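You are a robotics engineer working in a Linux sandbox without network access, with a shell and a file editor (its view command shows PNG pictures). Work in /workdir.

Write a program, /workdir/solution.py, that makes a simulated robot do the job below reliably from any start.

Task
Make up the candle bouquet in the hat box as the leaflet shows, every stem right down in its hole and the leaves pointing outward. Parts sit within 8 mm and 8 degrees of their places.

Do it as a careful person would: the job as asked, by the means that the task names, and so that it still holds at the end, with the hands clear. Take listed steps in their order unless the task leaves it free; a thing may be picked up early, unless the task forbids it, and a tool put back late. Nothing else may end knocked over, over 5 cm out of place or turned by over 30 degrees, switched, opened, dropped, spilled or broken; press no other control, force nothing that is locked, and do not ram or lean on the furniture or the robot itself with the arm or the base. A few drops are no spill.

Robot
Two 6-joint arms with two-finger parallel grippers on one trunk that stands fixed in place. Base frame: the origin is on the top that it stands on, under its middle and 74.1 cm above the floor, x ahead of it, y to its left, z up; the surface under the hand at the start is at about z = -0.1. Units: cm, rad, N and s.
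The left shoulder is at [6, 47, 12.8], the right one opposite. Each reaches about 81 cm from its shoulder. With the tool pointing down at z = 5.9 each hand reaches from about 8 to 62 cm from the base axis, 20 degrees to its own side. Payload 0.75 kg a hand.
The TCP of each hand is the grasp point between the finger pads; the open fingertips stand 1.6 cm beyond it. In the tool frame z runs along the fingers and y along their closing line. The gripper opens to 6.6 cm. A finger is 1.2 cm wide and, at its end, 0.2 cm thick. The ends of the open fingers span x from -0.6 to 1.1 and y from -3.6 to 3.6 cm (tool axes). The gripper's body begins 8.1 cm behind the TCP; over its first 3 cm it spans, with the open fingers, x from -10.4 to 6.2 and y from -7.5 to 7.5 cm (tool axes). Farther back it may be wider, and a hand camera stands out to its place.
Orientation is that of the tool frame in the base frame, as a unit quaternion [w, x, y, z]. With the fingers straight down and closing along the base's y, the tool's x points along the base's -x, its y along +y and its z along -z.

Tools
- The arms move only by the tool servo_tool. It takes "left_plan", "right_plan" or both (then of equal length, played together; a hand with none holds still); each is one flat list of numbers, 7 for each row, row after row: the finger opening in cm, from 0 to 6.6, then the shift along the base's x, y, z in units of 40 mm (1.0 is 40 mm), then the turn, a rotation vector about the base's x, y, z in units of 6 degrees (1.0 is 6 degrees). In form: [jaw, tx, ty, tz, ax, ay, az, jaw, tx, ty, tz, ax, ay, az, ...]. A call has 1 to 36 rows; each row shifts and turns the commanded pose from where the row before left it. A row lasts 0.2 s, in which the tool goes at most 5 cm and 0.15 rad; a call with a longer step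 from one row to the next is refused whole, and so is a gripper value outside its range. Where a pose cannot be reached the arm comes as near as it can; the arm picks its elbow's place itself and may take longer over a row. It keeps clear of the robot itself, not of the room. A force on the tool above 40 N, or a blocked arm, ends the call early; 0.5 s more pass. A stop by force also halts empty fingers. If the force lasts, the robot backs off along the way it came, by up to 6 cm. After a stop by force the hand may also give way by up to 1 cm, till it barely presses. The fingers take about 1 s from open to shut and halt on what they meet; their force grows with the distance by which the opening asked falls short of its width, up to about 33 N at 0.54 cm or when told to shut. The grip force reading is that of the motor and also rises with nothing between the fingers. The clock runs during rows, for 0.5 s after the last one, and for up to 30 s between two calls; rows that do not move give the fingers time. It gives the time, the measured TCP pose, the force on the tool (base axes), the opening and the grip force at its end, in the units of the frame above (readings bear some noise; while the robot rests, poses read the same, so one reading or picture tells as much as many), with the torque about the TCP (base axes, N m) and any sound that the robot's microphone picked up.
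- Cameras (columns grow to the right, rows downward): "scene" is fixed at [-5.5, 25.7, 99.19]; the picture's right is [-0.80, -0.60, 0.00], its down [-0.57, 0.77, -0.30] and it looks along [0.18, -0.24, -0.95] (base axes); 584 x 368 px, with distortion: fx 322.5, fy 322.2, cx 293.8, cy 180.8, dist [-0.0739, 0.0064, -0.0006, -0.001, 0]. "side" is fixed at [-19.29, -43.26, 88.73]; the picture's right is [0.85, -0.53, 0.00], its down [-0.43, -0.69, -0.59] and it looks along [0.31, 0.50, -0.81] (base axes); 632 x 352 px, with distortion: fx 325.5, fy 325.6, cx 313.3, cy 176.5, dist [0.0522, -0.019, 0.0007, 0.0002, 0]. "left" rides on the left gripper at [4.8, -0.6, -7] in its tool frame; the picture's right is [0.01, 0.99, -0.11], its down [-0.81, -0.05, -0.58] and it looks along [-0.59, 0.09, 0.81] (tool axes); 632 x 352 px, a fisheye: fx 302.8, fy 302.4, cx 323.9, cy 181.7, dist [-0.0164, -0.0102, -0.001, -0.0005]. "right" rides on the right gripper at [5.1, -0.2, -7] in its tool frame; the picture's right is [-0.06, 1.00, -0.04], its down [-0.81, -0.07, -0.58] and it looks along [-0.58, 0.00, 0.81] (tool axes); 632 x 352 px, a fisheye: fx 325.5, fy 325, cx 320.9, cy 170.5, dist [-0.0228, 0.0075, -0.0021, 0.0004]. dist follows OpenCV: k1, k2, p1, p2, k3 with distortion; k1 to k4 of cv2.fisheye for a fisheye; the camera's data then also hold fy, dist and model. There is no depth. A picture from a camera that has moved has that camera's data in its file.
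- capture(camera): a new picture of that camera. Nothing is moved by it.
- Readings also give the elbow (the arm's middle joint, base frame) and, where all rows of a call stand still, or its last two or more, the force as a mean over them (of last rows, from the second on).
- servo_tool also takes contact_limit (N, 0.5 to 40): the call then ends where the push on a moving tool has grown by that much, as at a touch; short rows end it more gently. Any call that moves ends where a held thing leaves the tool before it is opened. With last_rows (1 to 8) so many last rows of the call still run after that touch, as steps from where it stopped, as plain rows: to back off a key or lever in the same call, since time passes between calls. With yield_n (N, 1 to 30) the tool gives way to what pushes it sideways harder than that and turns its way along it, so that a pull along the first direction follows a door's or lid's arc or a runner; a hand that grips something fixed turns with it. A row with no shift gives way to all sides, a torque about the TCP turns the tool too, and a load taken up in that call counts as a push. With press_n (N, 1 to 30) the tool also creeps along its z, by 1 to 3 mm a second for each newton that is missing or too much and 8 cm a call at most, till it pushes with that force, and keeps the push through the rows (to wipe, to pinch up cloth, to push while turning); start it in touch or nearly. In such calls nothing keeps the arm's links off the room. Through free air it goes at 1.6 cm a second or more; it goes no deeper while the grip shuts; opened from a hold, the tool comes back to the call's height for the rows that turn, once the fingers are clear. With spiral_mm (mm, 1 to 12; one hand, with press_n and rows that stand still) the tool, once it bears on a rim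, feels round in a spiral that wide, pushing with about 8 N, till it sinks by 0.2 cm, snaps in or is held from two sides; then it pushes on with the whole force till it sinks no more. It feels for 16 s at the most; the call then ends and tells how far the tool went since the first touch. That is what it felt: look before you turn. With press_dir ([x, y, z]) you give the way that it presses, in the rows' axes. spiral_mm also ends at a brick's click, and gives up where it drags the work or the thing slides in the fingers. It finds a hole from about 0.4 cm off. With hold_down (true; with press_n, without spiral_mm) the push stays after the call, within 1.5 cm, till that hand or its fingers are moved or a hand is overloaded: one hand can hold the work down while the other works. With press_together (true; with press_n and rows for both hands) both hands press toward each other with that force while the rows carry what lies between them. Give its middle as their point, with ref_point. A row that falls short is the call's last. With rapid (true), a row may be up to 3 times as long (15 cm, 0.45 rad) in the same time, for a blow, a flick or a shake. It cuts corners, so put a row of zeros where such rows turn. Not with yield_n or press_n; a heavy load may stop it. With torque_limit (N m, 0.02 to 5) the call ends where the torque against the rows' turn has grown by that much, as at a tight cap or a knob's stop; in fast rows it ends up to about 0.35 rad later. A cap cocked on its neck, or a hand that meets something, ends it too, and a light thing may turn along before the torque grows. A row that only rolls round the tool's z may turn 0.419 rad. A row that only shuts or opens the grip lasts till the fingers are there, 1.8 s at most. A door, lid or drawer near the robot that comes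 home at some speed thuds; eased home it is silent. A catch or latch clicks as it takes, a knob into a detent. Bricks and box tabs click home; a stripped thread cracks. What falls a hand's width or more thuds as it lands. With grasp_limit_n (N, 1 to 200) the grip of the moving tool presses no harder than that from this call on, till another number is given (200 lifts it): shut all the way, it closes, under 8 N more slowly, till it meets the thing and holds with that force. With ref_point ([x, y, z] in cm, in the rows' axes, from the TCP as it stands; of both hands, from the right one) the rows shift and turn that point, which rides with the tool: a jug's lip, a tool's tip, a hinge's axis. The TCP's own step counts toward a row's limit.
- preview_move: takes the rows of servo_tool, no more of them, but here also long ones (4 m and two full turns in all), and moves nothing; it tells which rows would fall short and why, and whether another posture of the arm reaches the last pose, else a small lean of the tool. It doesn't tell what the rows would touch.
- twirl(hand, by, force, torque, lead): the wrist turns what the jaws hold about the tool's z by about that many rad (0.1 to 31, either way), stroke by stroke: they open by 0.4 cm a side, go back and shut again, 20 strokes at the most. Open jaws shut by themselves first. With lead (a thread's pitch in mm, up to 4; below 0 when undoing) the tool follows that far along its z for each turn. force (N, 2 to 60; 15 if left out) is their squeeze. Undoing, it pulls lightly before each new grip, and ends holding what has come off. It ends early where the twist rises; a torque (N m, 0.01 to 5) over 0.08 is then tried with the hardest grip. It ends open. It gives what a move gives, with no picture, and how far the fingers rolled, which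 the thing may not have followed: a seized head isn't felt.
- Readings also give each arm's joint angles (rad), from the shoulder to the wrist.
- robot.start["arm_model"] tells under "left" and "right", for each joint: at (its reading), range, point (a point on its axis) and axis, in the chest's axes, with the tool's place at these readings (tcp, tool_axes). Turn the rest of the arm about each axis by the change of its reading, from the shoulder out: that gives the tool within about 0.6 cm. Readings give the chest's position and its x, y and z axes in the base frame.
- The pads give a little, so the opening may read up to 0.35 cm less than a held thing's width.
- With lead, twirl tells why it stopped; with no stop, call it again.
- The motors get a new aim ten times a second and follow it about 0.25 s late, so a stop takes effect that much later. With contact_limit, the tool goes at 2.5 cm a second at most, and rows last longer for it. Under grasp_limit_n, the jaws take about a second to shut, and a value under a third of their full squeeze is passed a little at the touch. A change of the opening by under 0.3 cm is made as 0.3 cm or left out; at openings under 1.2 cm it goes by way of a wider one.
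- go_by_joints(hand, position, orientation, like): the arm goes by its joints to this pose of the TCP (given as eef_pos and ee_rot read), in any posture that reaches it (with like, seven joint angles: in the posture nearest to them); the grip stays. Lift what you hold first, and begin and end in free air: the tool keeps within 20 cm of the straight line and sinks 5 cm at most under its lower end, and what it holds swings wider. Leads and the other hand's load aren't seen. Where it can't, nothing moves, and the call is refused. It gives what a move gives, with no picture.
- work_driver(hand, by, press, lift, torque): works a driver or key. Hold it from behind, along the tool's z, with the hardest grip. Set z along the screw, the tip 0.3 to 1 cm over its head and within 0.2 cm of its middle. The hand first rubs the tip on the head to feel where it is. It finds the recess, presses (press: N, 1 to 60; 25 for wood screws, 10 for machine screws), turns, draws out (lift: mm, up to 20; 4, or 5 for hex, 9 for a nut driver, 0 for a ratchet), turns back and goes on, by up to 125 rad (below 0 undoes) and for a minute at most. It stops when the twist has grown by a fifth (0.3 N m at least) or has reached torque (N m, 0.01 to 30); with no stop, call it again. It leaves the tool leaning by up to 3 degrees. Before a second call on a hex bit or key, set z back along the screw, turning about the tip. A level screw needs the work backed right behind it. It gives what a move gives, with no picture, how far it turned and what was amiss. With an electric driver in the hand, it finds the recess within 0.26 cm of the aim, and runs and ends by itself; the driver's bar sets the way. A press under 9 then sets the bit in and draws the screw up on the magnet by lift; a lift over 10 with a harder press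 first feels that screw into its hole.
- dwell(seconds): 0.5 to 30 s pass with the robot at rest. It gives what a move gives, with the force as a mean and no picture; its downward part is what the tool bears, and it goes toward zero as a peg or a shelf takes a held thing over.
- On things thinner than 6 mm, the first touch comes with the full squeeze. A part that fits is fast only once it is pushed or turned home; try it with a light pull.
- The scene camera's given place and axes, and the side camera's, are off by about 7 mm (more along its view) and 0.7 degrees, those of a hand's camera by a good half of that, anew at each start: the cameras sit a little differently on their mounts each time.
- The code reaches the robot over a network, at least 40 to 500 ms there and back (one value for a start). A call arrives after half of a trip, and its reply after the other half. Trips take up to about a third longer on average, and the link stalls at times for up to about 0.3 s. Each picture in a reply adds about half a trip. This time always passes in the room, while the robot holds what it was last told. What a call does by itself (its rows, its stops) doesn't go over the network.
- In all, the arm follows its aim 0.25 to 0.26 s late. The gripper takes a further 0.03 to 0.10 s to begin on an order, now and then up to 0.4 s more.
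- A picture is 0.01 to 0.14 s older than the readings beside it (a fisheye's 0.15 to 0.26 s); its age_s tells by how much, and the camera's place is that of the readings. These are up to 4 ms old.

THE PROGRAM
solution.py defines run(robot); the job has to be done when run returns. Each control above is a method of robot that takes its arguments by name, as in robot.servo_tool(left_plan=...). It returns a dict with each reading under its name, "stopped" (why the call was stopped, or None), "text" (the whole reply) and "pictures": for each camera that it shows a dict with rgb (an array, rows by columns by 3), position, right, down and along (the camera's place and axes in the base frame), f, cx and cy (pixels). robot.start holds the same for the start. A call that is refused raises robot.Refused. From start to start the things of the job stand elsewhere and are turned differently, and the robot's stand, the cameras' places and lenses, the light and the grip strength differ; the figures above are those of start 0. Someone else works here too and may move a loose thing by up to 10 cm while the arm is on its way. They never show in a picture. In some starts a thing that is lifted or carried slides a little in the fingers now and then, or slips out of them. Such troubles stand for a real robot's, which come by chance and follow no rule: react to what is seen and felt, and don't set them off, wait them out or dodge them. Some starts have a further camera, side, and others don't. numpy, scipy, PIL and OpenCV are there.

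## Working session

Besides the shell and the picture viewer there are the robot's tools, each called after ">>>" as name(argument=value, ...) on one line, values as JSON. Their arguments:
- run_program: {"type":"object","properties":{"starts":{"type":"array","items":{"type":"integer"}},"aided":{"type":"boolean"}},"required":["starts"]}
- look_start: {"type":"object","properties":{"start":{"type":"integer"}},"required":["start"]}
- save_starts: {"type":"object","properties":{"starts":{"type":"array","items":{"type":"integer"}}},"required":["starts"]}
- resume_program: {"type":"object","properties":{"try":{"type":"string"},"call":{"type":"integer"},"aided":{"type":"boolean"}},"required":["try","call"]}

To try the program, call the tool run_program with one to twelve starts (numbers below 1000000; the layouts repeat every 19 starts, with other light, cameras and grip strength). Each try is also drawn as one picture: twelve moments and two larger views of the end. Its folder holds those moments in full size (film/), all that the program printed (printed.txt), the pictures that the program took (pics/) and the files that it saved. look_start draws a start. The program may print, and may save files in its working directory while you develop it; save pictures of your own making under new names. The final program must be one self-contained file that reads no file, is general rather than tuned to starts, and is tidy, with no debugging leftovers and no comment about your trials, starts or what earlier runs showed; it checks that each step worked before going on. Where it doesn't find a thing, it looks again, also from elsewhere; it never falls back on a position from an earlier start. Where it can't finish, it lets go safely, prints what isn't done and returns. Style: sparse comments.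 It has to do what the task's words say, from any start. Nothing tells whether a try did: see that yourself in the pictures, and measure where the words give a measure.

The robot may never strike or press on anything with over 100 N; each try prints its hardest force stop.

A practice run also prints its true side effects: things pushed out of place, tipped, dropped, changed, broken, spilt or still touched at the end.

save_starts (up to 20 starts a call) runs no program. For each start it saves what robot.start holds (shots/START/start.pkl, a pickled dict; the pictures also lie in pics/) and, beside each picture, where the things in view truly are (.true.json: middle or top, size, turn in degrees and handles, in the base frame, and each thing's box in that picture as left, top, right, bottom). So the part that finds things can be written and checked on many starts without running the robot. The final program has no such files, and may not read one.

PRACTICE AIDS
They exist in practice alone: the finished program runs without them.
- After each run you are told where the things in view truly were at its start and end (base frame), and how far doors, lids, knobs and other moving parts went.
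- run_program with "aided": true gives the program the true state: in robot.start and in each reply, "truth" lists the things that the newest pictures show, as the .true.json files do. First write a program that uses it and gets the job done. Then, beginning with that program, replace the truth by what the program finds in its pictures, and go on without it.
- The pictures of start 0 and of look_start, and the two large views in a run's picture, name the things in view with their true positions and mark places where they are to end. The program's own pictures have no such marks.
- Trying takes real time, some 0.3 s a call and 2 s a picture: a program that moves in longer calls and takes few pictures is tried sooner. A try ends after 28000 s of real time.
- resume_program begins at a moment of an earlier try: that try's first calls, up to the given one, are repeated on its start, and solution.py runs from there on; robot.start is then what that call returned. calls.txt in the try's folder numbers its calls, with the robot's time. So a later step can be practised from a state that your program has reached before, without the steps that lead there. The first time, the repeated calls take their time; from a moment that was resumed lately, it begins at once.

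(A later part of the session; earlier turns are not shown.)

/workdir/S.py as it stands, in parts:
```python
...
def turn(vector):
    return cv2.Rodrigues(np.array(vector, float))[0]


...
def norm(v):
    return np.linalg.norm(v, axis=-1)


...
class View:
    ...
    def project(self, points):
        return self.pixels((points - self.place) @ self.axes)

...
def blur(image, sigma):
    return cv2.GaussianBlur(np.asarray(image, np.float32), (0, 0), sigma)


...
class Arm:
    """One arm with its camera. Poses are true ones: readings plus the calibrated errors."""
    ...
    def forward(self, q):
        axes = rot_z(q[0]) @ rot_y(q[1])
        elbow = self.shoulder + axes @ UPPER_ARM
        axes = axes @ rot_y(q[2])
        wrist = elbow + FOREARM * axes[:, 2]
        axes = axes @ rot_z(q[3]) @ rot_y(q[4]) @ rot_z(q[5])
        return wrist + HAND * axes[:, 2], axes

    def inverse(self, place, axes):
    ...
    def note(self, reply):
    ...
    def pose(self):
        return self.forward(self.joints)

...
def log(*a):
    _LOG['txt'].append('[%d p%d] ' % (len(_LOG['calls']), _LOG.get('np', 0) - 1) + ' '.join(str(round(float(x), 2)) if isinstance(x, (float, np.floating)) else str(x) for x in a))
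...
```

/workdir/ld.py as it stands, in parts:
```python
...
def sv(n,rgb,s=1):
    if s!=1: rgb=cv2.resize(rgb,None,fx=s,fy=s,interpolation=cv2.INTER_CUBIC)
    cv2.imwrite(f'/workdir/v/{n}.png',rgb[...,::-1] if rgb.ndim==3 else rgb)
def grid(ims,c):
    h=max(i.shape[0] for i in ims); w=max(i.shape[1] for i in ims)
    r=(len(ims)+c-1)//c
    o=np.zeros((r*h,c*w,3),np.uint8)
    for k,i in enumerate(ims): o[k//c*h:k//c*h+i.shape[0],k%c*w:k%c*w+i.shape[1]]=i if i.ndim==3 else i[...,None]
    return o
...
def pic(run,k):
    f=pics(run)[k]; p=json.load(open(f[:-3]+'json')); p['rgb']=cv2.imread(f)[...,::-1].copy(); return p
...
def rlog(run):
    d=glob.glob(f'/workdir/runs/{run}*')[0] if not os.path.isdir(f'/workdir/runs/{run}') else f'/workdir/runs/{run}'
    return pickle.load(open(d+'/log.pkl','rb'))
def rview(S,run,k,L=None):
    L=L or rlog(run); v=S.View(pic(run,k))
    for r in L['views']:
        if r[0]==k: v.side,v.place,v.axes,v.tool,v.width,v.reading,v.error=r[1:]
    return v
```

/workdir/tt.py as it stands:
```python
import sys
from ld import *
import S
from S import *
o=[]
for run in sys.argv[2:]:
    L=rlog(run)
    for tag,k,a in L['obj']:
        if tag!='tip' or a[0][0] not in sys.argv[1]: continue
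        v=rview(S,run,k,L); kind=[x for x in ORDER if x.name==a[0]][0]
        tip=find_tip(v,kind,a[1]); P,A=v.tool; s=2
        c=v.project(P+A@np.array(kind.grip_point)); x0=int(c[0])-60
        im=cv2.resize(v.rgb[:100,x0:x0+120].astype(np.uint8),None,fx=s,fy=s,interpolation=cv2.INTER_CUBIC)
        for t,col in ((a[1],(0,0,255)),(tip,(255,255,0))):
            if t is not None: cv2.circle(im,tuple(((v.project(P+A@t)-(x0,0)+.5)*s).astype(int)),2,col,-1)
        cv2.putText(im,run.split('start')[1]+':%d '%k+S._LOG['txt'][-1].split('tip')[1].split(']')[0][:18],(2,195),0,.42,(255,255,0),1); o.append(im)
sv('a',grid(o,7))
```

>>> run_program(starts=[0,5,13,4], aided=true)

```text
start 0: the program ran to its end; ended at 350 s after 228 calls; force stops 0; side effects: posy leaf is still touched; picture: runs/012_start0/film.png
truly, at the start (base frame, cm): hat box middle [19.3, 0.1, 3.3], turned -95.0 degrees; wax leaf middle [2.5, 25.4, 5.0], turned -180.0 degrees; wax leaf middle [2.5, 17.4, 5.0], turned -180.0 degrees; wax leaf middle [9.5, 25.5, 5.0], turned -180.0 degrees; wax leaf middle [0.7, -21.7, 5.0], turned 175.0 degrees; wax leaf middle [0.0, -29.7, 5.0], turned 175.0 degrees; stem rosebud middle [11.6, 17.4, 5.9], turned 60.0 degrees; stem rosebud middle [18.6, 25.4, 6.0], turned 101.0 degrees; stem rosebud middle [9.7, -22.4, 6.0], turned -169.0 degrees; stem rosebud middle [8.9, -30.4, 5.9], turned -143.0 degrees; stem rosebud middle [16.7, -23.2, 6.0], turned -63.0 degrees; stem rose middle [23.9, -23.7, 7.0], turned 86.0 degrees; stem rose middle [25.6, 25.7, 7.1], turned 143.0 degrees; stem rose middle [25.5, 17.6, 7.1], turned -164.0 degrees; stem rose middle [15.9, -31.1, 7.0], turned -111.0 degrees; stem rose middle [22.9, -31.9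, 7.0], turned -58.0 degrees
truly, at the end (base frame, cm): hat box middle [19.3, 0.1, 3.3], turned -95.0 degrees; wax leaf middle [21.6, -10.0, 7.2], turned -77.0 degrees; wax leaf middle [10.4, -5.1, 12.1], turned -151.0 degrees; wax leaf middle [9.5, 25.6, 5.0], turned -180.0 degrees; wax leaf middle [11.5, 7.0, 7.2], turned 140.0 degrees; wax leaf middle [23.6, 9.6, 7.2], turned 63.0 degrees; stem rosebud middle [11.6, 17.5, 5.9], turned 60.0 degrees; stem rosebud middle [18.7, 25.6, 6.0], turned 101.0 degrees; stem rosebud middle [9.7, -22.5, 6.0], turned -169.0 degrees; stem rosebud middle [8.9, -30.5, 5.9], turned -143.0 degrees; stem rosebud middle [16.6, -23.3, 6.0], turned -63.0 degrees; stem rose middle [23.8, -23.7, 7.0], turned 86.0 degrees; stem rose middle [25.6, 25.7, 7.1], turned 143.0 degrees; stem rose middle [25.5, 17.7, 7.0], turned -164.0 degrees; stem rose middle [15.8, -31.2, 7.0], turned -111.0 degrees; stem rose middle [22.9, -31.9, 7.0], turned -58.0 degrees
 Trouble("the stem doesn't go into its hole")
<run_path>.Trouble: the stem doesn't go into its hole

start 5: the program ran to its end; ended at 175 s after 90 calls; force stops 0; side effects: none; picture: runs/012_start5/film.png
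truly, at the start (base frame, cm): hat box middle [18.4, 2.4, 3.0], turned -81.0 degrees; wax leaf middle [-0.2, 25.1, 4.7], turned -167.0 degrees; wax leaf middle [1.6, 17.3, 4.7], turned -167.0 degrees; wax leaf middle [6.7, 26.7, 4.7], turned -167.0 degrees; wax leaf middle [7.2, -24.0, 4.7], turned -173.0 degrees; wax leaf middle [8.1, -32.0, 4.7], turned -173.0 degrees; stem rosebud middle [10.4, 19.3, 5.7], turned 63.0 degrees; stem rosebud middle [15.5, 28.9, 5.7], turned 165.0 degrees; stem rosebud middle [16.2, -22.8, 5.7], turned -170.0 degrees; stem rosebud middle [17.3, -30.9, 5.7], turned -104.0 degrees; stem rosebud middle [23.2, -22.3, 5.6], turned -41.0 degrees; stem rose middle [17.3, 20.9, 6.7], turned 79.0 degrees; stem rose middle [22.4, 30.1, 6.7], turned -175.0 degrees; stem rose middle [24.0, 22.6, 6.7], turned -151.0 degrees; stem rose middle [24.0, -30.2, 6.8], turned -104.0 degrees; stem rose middle [31.2, -29.4, 6.8], turned -51.0 degrees
truly, at the end (base frame, cm): hat box middle [18.4, 2.4, 3.0], turned -81.0 degrees; wax leaf middle [-0.2, 25.1, 4.7], turned -167.0 degrees; wax leaf middle [1.6, 17.3, 4.7], turned -167.0 degrees; wax leaf middle [6.7, 26.7, 4.7], turned -167.0 degrees; wax leaf middle [7.2, -24.0, 4.7], turned -173.0 degrees; wax leaf middle [8.1, -32.0, 4.7], turned -173.0 degrees; stem rosebud middle [10.4, 19.3, 5.7], turned 63.0 degrees; stem rosebud middle [15.5, 28.9, 5.7], turned 165.0 degrees; stem rosebud middle [16.2, -22.8, 5.7], turned -170.0 degrees; stem rosebud middle [17.3, -30.9, 5.7], turned -104.0 degrees; stem rosebud middle [23.2, -22.3, 5.6], turned -41.0 degrees; stem rose middle [17.3, 20.9, 6.7], turned 79.0 degrees; stem rose middle [22.4, 30.1, 6.7], turned -175.0 degrees; stem rose middle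 [24.0, 22.6, 6.7], turned -151.0 degrees; stem rose middle [24.0, -30.2, 6.8], turned -104.0 degrees; stem rose middle [31.2, -29.4, 6.8], turned -51.0 degrees
ise Trouble("a %s isn't in its slot" % stem.kind.name)
<run_path>.Trouble: a leaf isn't in its slot

start 13: the program ran to its end; ended at 605 s after 394 calls; force stops 0; side effects: posy red is still touched; picture: runs/012_start13/film.png
truly, at the start (base frame, cm): hat box middle [18.0, -0.4, 2.9], turned -83.0 degrees; wax leaf middle [1.9, 27.7, 4.6], turned -177.0 degrees; wax leaf middle [2.4, 19.7, 4.6], turned -177.0 degrees; wax leaf middle [8.9, 28.1, 4.6], turned -177.0 degrees; wax leaf middle [4.2, -20.5, 4.6], turned 177.0 degrees; wax leaf middle [3.8, -28.5, 4.6], turned 177.0 degrees; stem rosebud middle [11.6, 20.3, 5.5], turned 93.0 degrees; stem rosebud middle [17.9, 28.5, 5.5], turned 179.0 degrees; stem rosebud middle [13.3, -20.8, 5.5], turned 167.0 degrees; stem rosebud middle [12.8, -29.0, 5.5], turned -114.0 degrees; stem rosebud middle [20.2, -21.4, 5.5], turned -57.0 degrees; stem rose middle [18.6, 20.7, 6.6], turned 93.0 degrees; stem rose middle [25.0, 28.8, 6.6], turned 175.0 degrees; stem rose middle [25.3, 21.1, 6.6], turned -161.0 degrees; stem rose middle [19.8, -29.3, 6.6], turned -114.0 degrees; stem rose middle [26.8, -29.8, 6.6], turned -53.0 degrees
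truly, at the end (base frame, cm): hat box middle [18.0, -0.3, 2.9], turned -83.0 degrees; wax leaf middle [28.3, 1.0, 6.8], turned 10.0 degrees; wax leaf middle [22.4, -9.7, 6.8], turned -65.0 degrees; wax leaf middle [10.4, -7.5, 6.8], turned -135.0 degrees; wax leaf middle [8.9, 4.7, 6.8], turned 150.0 degrees; wax leaf middle [19.9, 9.9, 6.8], turned 80.0 degrees; stem rosebud middle [11.5, 20.4, 5.5], turned 93.0 degrees; stem rosebud middle [17.9, 28.6, 5.5], turned 179.0 degrees; stem rosebud middle [13.2, -21.0, 5.5], turned 167.0 degrees; stem rosebud middle [12.7, -29.1, 5.5], turned -114.0 degrees; stem rosebud middle [20.1, -21.6, 5.5], turned -57.0 degrees; stem rose middle [23.4, 0.6, 14.1], turned -8.0 degrees; stem rose middle [18.9, 4.6, 8.8], turned 117.0 degrees; stem rose middle [13.3, 2.1, 8.8], turned -148.0 degrees; stem rose middle [14.3, -3.8, 8.8], turned 157.0 degrees; stem rose middle [20.3, -5.0, 8.8], turned 20.0 degrees
 Trouble("the stem doesn't go into its hole")
<run_path>.Trouble: the stem doesn't go into its hole

start 4: the program ran to its end; ended at 750 s after 468 calls; force stops 0; side effects: posy bud is still touched; picture: runs/012_start4/film.png
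truly, at the start (base frame, cm): hat box middle [19.5, -5.0, 2.7], turned -86.0 degrees; wax leaf middle [7.2, 26.9, 4.3], turned 171.0 degrees; wax leaf middle [6.0, 19.0, 4.3], turned 171.0 degrees; wax leaf middle [14.1, 25.9, 4.3], turned 171.0 degrees; wax leaf middle [-0.2, -24.2, 4.3], turned 175.0 degrees; wax leaf middle [-0.9, -32.2, 4.3], turned 175.0 degrees; stem rosebud middle [14.9, 17.6, 5.3], turned 81.0 degrees; stem rosebud middle [23.1, 24.4, 5.3], turned 134.0 degrees; stem rosebud middle [8.8, -25.2, 5.3], turned -119.0 degrees; stem rosebud middle [8.0, -33.0, 5.3], turned -116.0 degrees; stem rosebud middle [15.9, -25.7, 5.3], turned -34.0 degrees; stem rose middle [21.8, 16.5, 6.4], turned 81.0 degrees; stem rose middle [30.1, 23.6, 6.4], turned 134.0 degrees; stem rose middle [28.9, 15.4, 6.4], turned -172.0 degrees; stem rose middle [15.0, -33.5, 6.4], turned -90.0 degrees; stem rose middle [22.0, -34.4, 6.4], turned -44.0 degrees
truly, at the end (base frame, cm): hat box middle [19.4, -5.0, 2.7], turned -87.0 degrees; wax leaf middle [10.6, 0.5, 6.6], turned 149.0 degrees; wax leaf middle [29.8, -4.5, 6.6], turned 1.0 degrees; wax leaf middle [11.4, -11.6, 6.6], turned -141.0 degrees; wax leaf middle [21.9, 5.1, 6.5], turned 79.0 degrees; wax leaf middle [23.1, -14.7, 6.5], turned -71.0 degrees; stem rosebud middle [16.4, 2.4, 7.5], turned 81.0 degrees; stem rosebud middle [26.8, -0.3, 12.5], turned 51.0 degrees; stem rosebud middle [8.9, -25.1, 5.3], turned -119.0 degrees; stem rosebud middle [8.1, -32.9, 5.3], turned -116.0 degrees; stem rosebud middle [15.9, -25.6, 5.3], turned -34.0 degrees; stem rose middle [24.4, -4.7, 8.6], turned 18.0 degrees; stem rose middle [20.6, 0.0, 8.6], turned 68.0 degrees; stem rose middle [15.1, -2.4,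 8.6], turned -151.0 degrees; stem rose middle [15.2, -8.4, 8.6], turned 45.0 degrees; stem rose middle [21.3, -9.7, 8.6], turned -118.0 degrees
 tip or its hole isn't to be seen")
<run_path>.Trouble: the stem's tip or its hole isn't to be seen
```

```bash
cd /workdir; lg(){ grep -v "^ " runs/$1/log.txt; }; for r in 0 13; do lg 012_start$r | grep -v settle | tail -13 | head -9 | cut -c1-150; echo; done; lg 012_start5 | tail -14 | head -10| cut -c1-150; echo; lg 012_start4 | tail -14| head -10 | cut -c1-150; for r in 0 13 4; do lg 012_start$r | grep "blade\|TRUE wax\|RETRY\|ODD\|REFIND" | cut -c1-90; done; lg 012_start4 | grep " in 4.1" | cut -c1-80
```

```text
[213 p68]    shift [-1  0] 0.87
[216 p68]    in 0.6 [-0.14 -0.01 -0.16] [ 0.6 -3.2  1.8]
[217 p68] RETRY insert the stem doesn't go into its hole
[220 p69]    track 4 [13  9  4 14] [0.11 0.01]
[223 p70]    track 3 [13  9 14] [-0.07  0.  ]
[223 p70]    tip 0.77 [ 0.02 -0.04 -0.01] [314.26  54.81]
[223 p70]    shift [-1  0] 0.87
[226 p70]    in 0.6 [-0.02  0.04 -0.72] [ 1.9 -8.2  2.3]
[227 p70]    in 1.8 [ 0.06  0.02 -1.3 ] [ 1.8 -2.5  2.3]

[379 p115]    tip 0.29 [-1.05  0.02  0.12] [299.68  79.46]
[379 p115]    shift [1 3] 0.45
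[381 p115]    in 0.6 [ 0.08 -0.01  0.19] [ 2.2 -6.8  7.9]
[382 p115] RETRY insert the stem doesn't go into its hole
[385 p116]    track 4 [ 1 11 15] [-0.04 -0.01]
[388 p117]    track 3 [ 1 11 15] [0.02 0.01]
[388 p117]    tip 0.3 [-1.   -0.01  0.11] [299.19  78.59]
[388 p117]    shift [1 3] 0.45
[393 p117]    in 0.6 [ 0.07 -0.14  0.18] [ 1.7 -6.4 12.4]

[61 p30]    there 0.73
[71 p35] rack [ 20.53 -26.84   3.02   0.11] 16 16 7
[71 p35] RETRY take a leaf isn't in its slot
[73 p36]    track 1 [0] [ 0.04 -0.01]
[73 p36]    there 0.74
[77 p37]    track 0 [] 
[77 p37] RETRY take the rack isn't where it was
[80 p38]    track 0 [] 
[80 p38]    there 0.73
[90 p43] rack [ 20.54 -26.84   3.02   0.11] 15 15 7

[457 p135]    shift [-1 -1] 0.64
[458 p135]       settle [ 0.08 -0.06  0.67] 0.91
[459 p135]       settle [ 0.04 -0.01  0.19] 0.82
[460 p135]    in 0.6 [-0.12 -0.07 -0.48] [ 2.8 -7.   1.2]
[461 p135]    in 1.8 [-0.08 -0.04 -1.29] [ 1.4 -2.9  1.9]
[462 p135] RETRY insert the stem doesn't go into its hole
[465 p136]    track 3 [11 15] [0.01 0.1 ]
[468 p137]    track 2 [11] [-0.01 -0.07]
[468 p137]    tip 0.32 [-0.31  0.07  0.05] [277.09  74.11]
[468 p137]    shift [-2 -1] 0.67
[88 p36]    blade 0.5 0.66
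[90 p37]    TRUE wax leaf [0.01 0.01] foot 2.7 tilt 2 yaw 0.0 box [19.3, 0.1, 3.3] -95.0
[116 p42] RETRY insert the stem doesn't go into its hole
[134 p46]    blade 4.0 0.58
[138 p47]    blade 3.0 0.57
[142 p48]    blade -2.5 0.58
[144 p49]    TRUE wax leaf [ 0.16 -0.03] foot 2.7 tilt 2 yaw -4.0 box [19.3, 0.1, 3.3] -95
[152 p51] RETRY take the rack isn't where it was
[159 p53] RETRY take the rack isn't where it was
[185 p60]    blade 1.5 0.78
[187 p61]    TRUE wax leaf [-0.03 -0.02] foot 2.7 tilt 1 yaw 0.0 box [19.3, 0.1, 3.3] -95.
[207 p66] RETRY insert the stem doesn't go into its hole
[217 p68] RETRY insert the stem doesn't go into its hole
[82 p36]    blade -1.0 0.8
[84 p37]    TRUE wax leaf [-0.05 -0.02] foot 2.7 tilt 2 yaw -1.0 box [18.0, -0.4, 2.9] -83
[108 p44]    blade -10.0 0.72
[113 p45]    blade 5.0 0.74
[118 p46]    blade 0.0 0.71
[120 p47]    TRUE wax leaf [-0.07  0.04] foot 2.7 tilt 2 yaw 0.0 box [18.0, -0.3, 2.9] -83
[151 p54]    blade -1.5 0.74
[153 p55]    TRUE wax leaf [0.03 0.08] foot 2.7 tilt 2 yaw 0.0 box [18.0, -0.4, 2.9] -83.0
[174 p60] RETRY insert the stem doesn't go into its hole
[189 p64]    blade 1.5 0.51
[191 p65]    TRUE wax leaf [-0.03 -0.14] foot 2.7 tilt 2 yaw 2.0 box [18.0, -0.3, 2.9] -83
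[217 p72]    blade 1.5 0.78
[219 p73]    TRUE wax leaf [0.03 0.04] foot 2.7 tilt 2 yaw 3.0 box [18.0, -0.3, 2.9] -83.0
[373 p113] RETRY insert the stem's tip or its hole isn't to be seen
[382 p115] RETRY insert the stem doesn't go into its hole
[85 p36]    blade -1.5 0.43
[87 p37]    TRUE wax leaf [-0.   -0.04] foot 2.6 tilt 2 yaw 1.0 box [19.5, -5.0, 2.7] -86.
[112 p44]    blade 5.0 0.51
[116 p45]    blade -2.5 0.5
[118 p46]    TRUE wax leaf [-0.18 -0.1 ] foot 2.6 tilt 2 yaw -2.0 box [19.5, -5.1, 2.7] -8
[145 p53]    blade -1.5 0.55
[147 p54]    TRUE wax leaf [-0.02 -0.12] foot 2.6 tilt 2 yaw -3.0 box [19.5, -5.1, 2.7] -8
[172 p61]    blade -8.5 0.48
[183 p62]    blade 0.5 0.47
[185 p63]    TRUE wax leaf [-0.02  0.02] foot 2.6 tilt 2 yaw 1.0 box [19.4, -5.1, 2.7] -86
[211 p70]    blade -3.0 0.4
[213 p71]    TRUE wax leaf [ 0.04 -0.09] foot 2.6 tilt 2 yaw 0.0 box [19.4, -5.0, 2.7] -87
[372 p111] RETRY insert the stem's tip or its hole isn't to be seen
[408 p119] REFIND box
[417 p124] RETRY insert the hole in the box isn't to be seen
[451 p133] RETRY insert the stem's tip or its hole isn't to be seen
[462 p135] RETRY insert the stem doesn't go into its hole
[242 p76]    in 4.1 [ 0.14  0.13 -3.41] [ 1.7 -4.9 18.9]
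[269 p83]    in 4.1 [ 0.14  0.31 -3.6 ] [ 2.2 -1.8 18.6]
[297 p90]    in 4.1 [ 0.28  0.39 -3.38] [ 1.6 -2.  15. ]
[323 p97]    in 4.1 [-0.04 -0.38 -3.34] [ 2.2 -3.2 16.9]
[350 p104]    in 4.1 [ 0.14 -0.23 -3.35] [ 0.3 -2.9 15.7]
[390 p113]    in 4.1 [-0.02  0.04 -3.4 ] [ 2.9 -5.2  8.6]
[430 p126]    in 4.1 [ 0.2  -0.34 -3.54] [ 0.  -1.8 18.2]
```

```bash
cd /workdir && python tt.py wrb 012_start13 012_start4 && cp v/a.png v/b.png && python -c "
from ld import *
sv('a',grid([pic('012_start5',k)['rgb'] for k in (36,37,38)]+[pic('012_start13',k)['rgb'] for k in (116,117)]+[pic('012_start4',k)['rgb'] for k in (119,136,137)]+[pic('012_start0',70)['rgb']],3),.85)"
```

```text
(no output)
```

View /workdir/v/a.png

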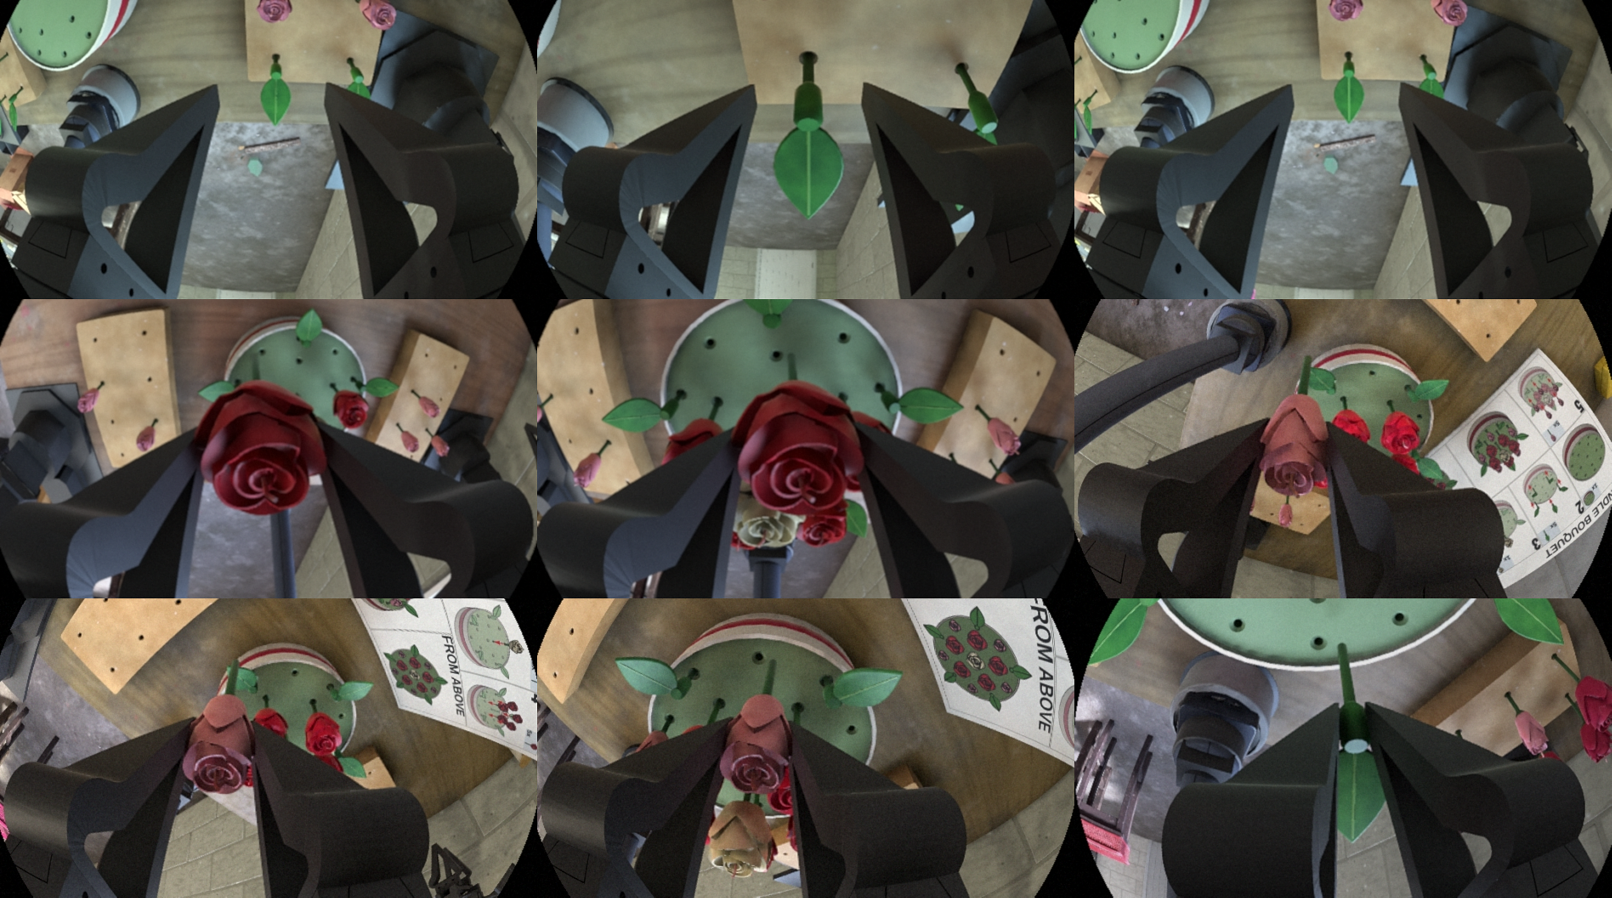

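View /workdir/v/b.png

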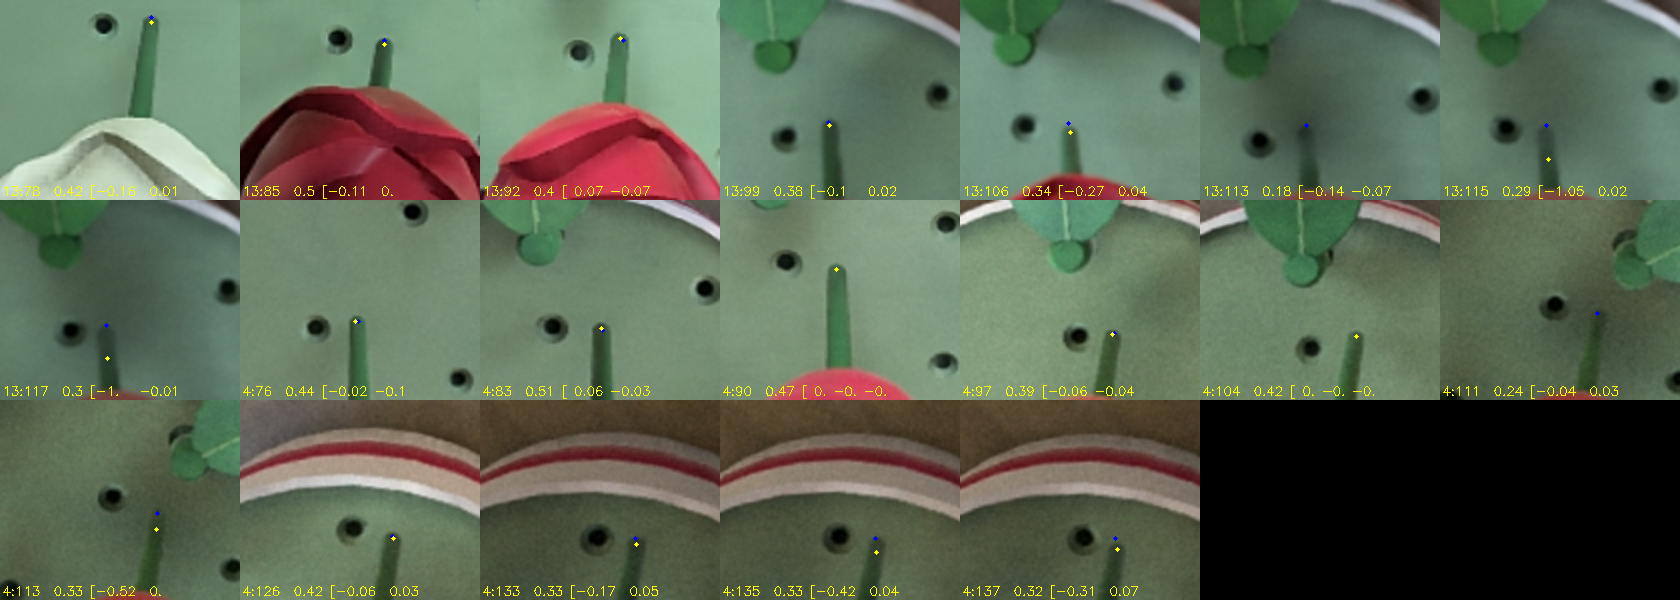

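```bash
cd /workdir && cat > t1.py <<'EOF'
from ld import *
import S
from S import *
o=[]
for run,k in (('012_start13',106),('012_start13',113),('012_start13',117),('012_start4',111),('012_start4',113),('012_start4',135),('012_start4',90)):
    L=rlog(run); v=rview(S,run,k,L); a=[x[2] for x in L['obj'] if x[0]=='tip' and x[1]==k][0]
    P,A=v.tool; x,y=v.project(P+A@a[1]).astype(int)
    c=v.rgb[y-22:y+28,x-25:x+25]; r,g,b=cv2.split(np.log(blur(c,.9)+10))
    col=[np.clip(c*150/c.mean(),0,255).astype(np.uint8)]
    for f in ((r+b)/2,(r+b)/2-g,r-.5*g):
        f=f-np.median(f); col.append(np.clip(160+f*(900 if len(col)==2 else 500 if len(col)==3 else 350),0,255).astype(np.uint8))
    o.append(grid(col,1))
sv('a',grid(o,7),4)
EOF
python t1.py
```

```text
(no output)
```

View /workdir/v/a.png

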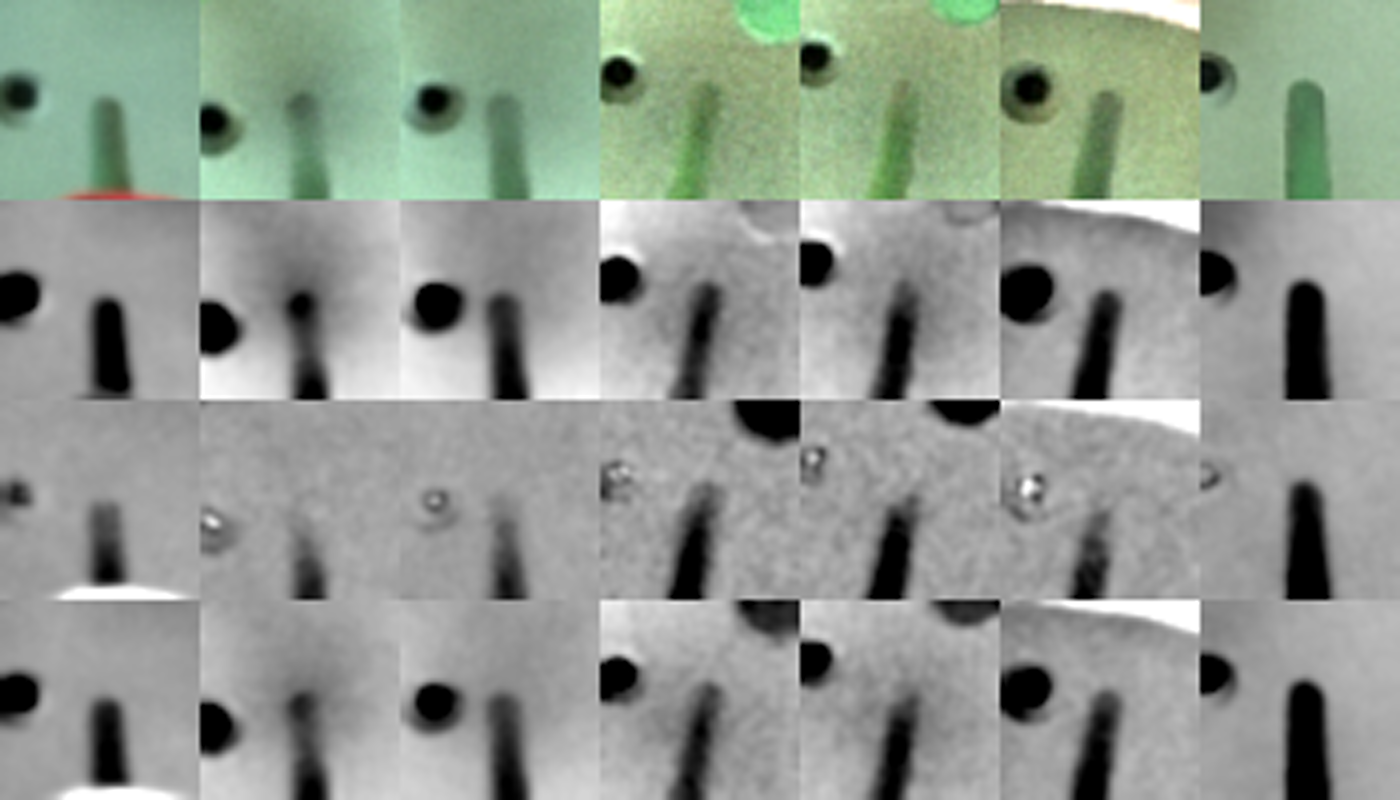

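```bash
cd /workdir && cat > t2.py <<'EOF'
from ld import *
import S, sys
from scipy.optimize import least_squares
np.set_printoptions(suppress=True, precision=1, linewidth=200)
class Rb: pass
for run in ('012_start0','012_start13','012_start4'):
  L=rlog(run); rb=Rb(); rb.start=L['start']
  for side in ('left','right'):
    a=S.Arm(rb,side); P0,A0=a.forward(a.reading); P=np.zeros(3); A=np.eye(3); D=[]; play=np.zeros(6); band=np.array([.002,.015,.008,.002,.003,.003]); q=a.reading
    for name,k,d in L['calls']:
        if name!='servo_tool' or side+'_plan' not in k: continue
        a.note(d)
        for r in np.array(k[side+'_plan']).reshape(-1,7):
            P=P+4*r[1:4]; A=S.turn(r[4:]*6*S.DEG)@A; qn=a.inverse(P0+P+(0,0,.8),A@A0); play=np.clip(play+qn-q,-band,band); q=qn
        if a.force[2]<5: D.append((P,A,a.reading,play/band,np.linalg.norm((a.pose[0]-a.shoulder)[:2])))
    p=np.array([d[3] for d in D]); r=(np.array([d[4] for d in D])[:,None]-35)/15; w=abs(p)>.99
    def res(x):
        l=np.array([a.inverse(P0+x[:3]+d[0],d[1]@S.turn(x[3:6])@A0)-d[2] for d in D])
        return ((l-x[6:12]-p*(x[12:18]+r*x[18:24])-r*x[24:30])*1e3*w).ravel()
    f=least_squares(lambda x:np.r_[res(x),x[:3]*3],np.zeros(30),x_scale=[1]*3+[.01]*27,loss='soft_l1',f_scale=3)
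    print(run,side,'band',f.x[12:18]*1e3,'slope',f.x[18:21]*1e3,'bias',f.x[7:9]*1e3,f.x[25:27]*1e3,'sd',res(f.x).reshape(-1,6).std(0))
EOF
python t2.py
```

```text
012_start0 left band [ 2.3 15.   9.   2.3  3.2  4.8] slope [-0.2  3.6  0.8] bias [-14.7  -6.8] [-8.2 -1.1] sd [2.2 4.3 5.8 2.2 4.6 3.3]
012_start0 right band [ 1.6 14.1  8.6  2.   4.1  2.3] slope [0.3 2.3 0.3] bias [-14.4  -4.9] [-5.8  0.2] sd [1.7 4.5 4.  2.5 3.7 2.8]
012_start13 left band [ 2.6 14.7  9.6  2.3  4.4  2.7] slope [-0.4  4.3  0.6] bias [-14.1  -9.7] [-7.9 -1.6] sd [1.9 3.6 6.3 2.3 4.5 3. ]
012_start13 right band [ 2.4 15.5  9.5  1.6  4.2  3.4] slope [-0.4  3.5 -0.4] bias [-17.1  -5.4] [-7.4  0.4] sd [1.6 3.4 4.2 1.9 4.  3.1]
012_start4 left band [ 2.4 16.4  7.6  2.3  4.7  2.8] slope [-0.3  4.3 -0.1] bias [-15.2  -6.8] [-7.  -1.5] sd [1.6 4.7 5.6 2.6 4.5 3. ]
012_start4 right band [ 2.3 16.1  9.1  2.2  4.3  3. ] slope [ 0.8  4.  -0.3] bias [-12.3 -11.4] [-7.  -1.5] sd [2.1 3.8 3.5 2.4 3.2 3.3]
```

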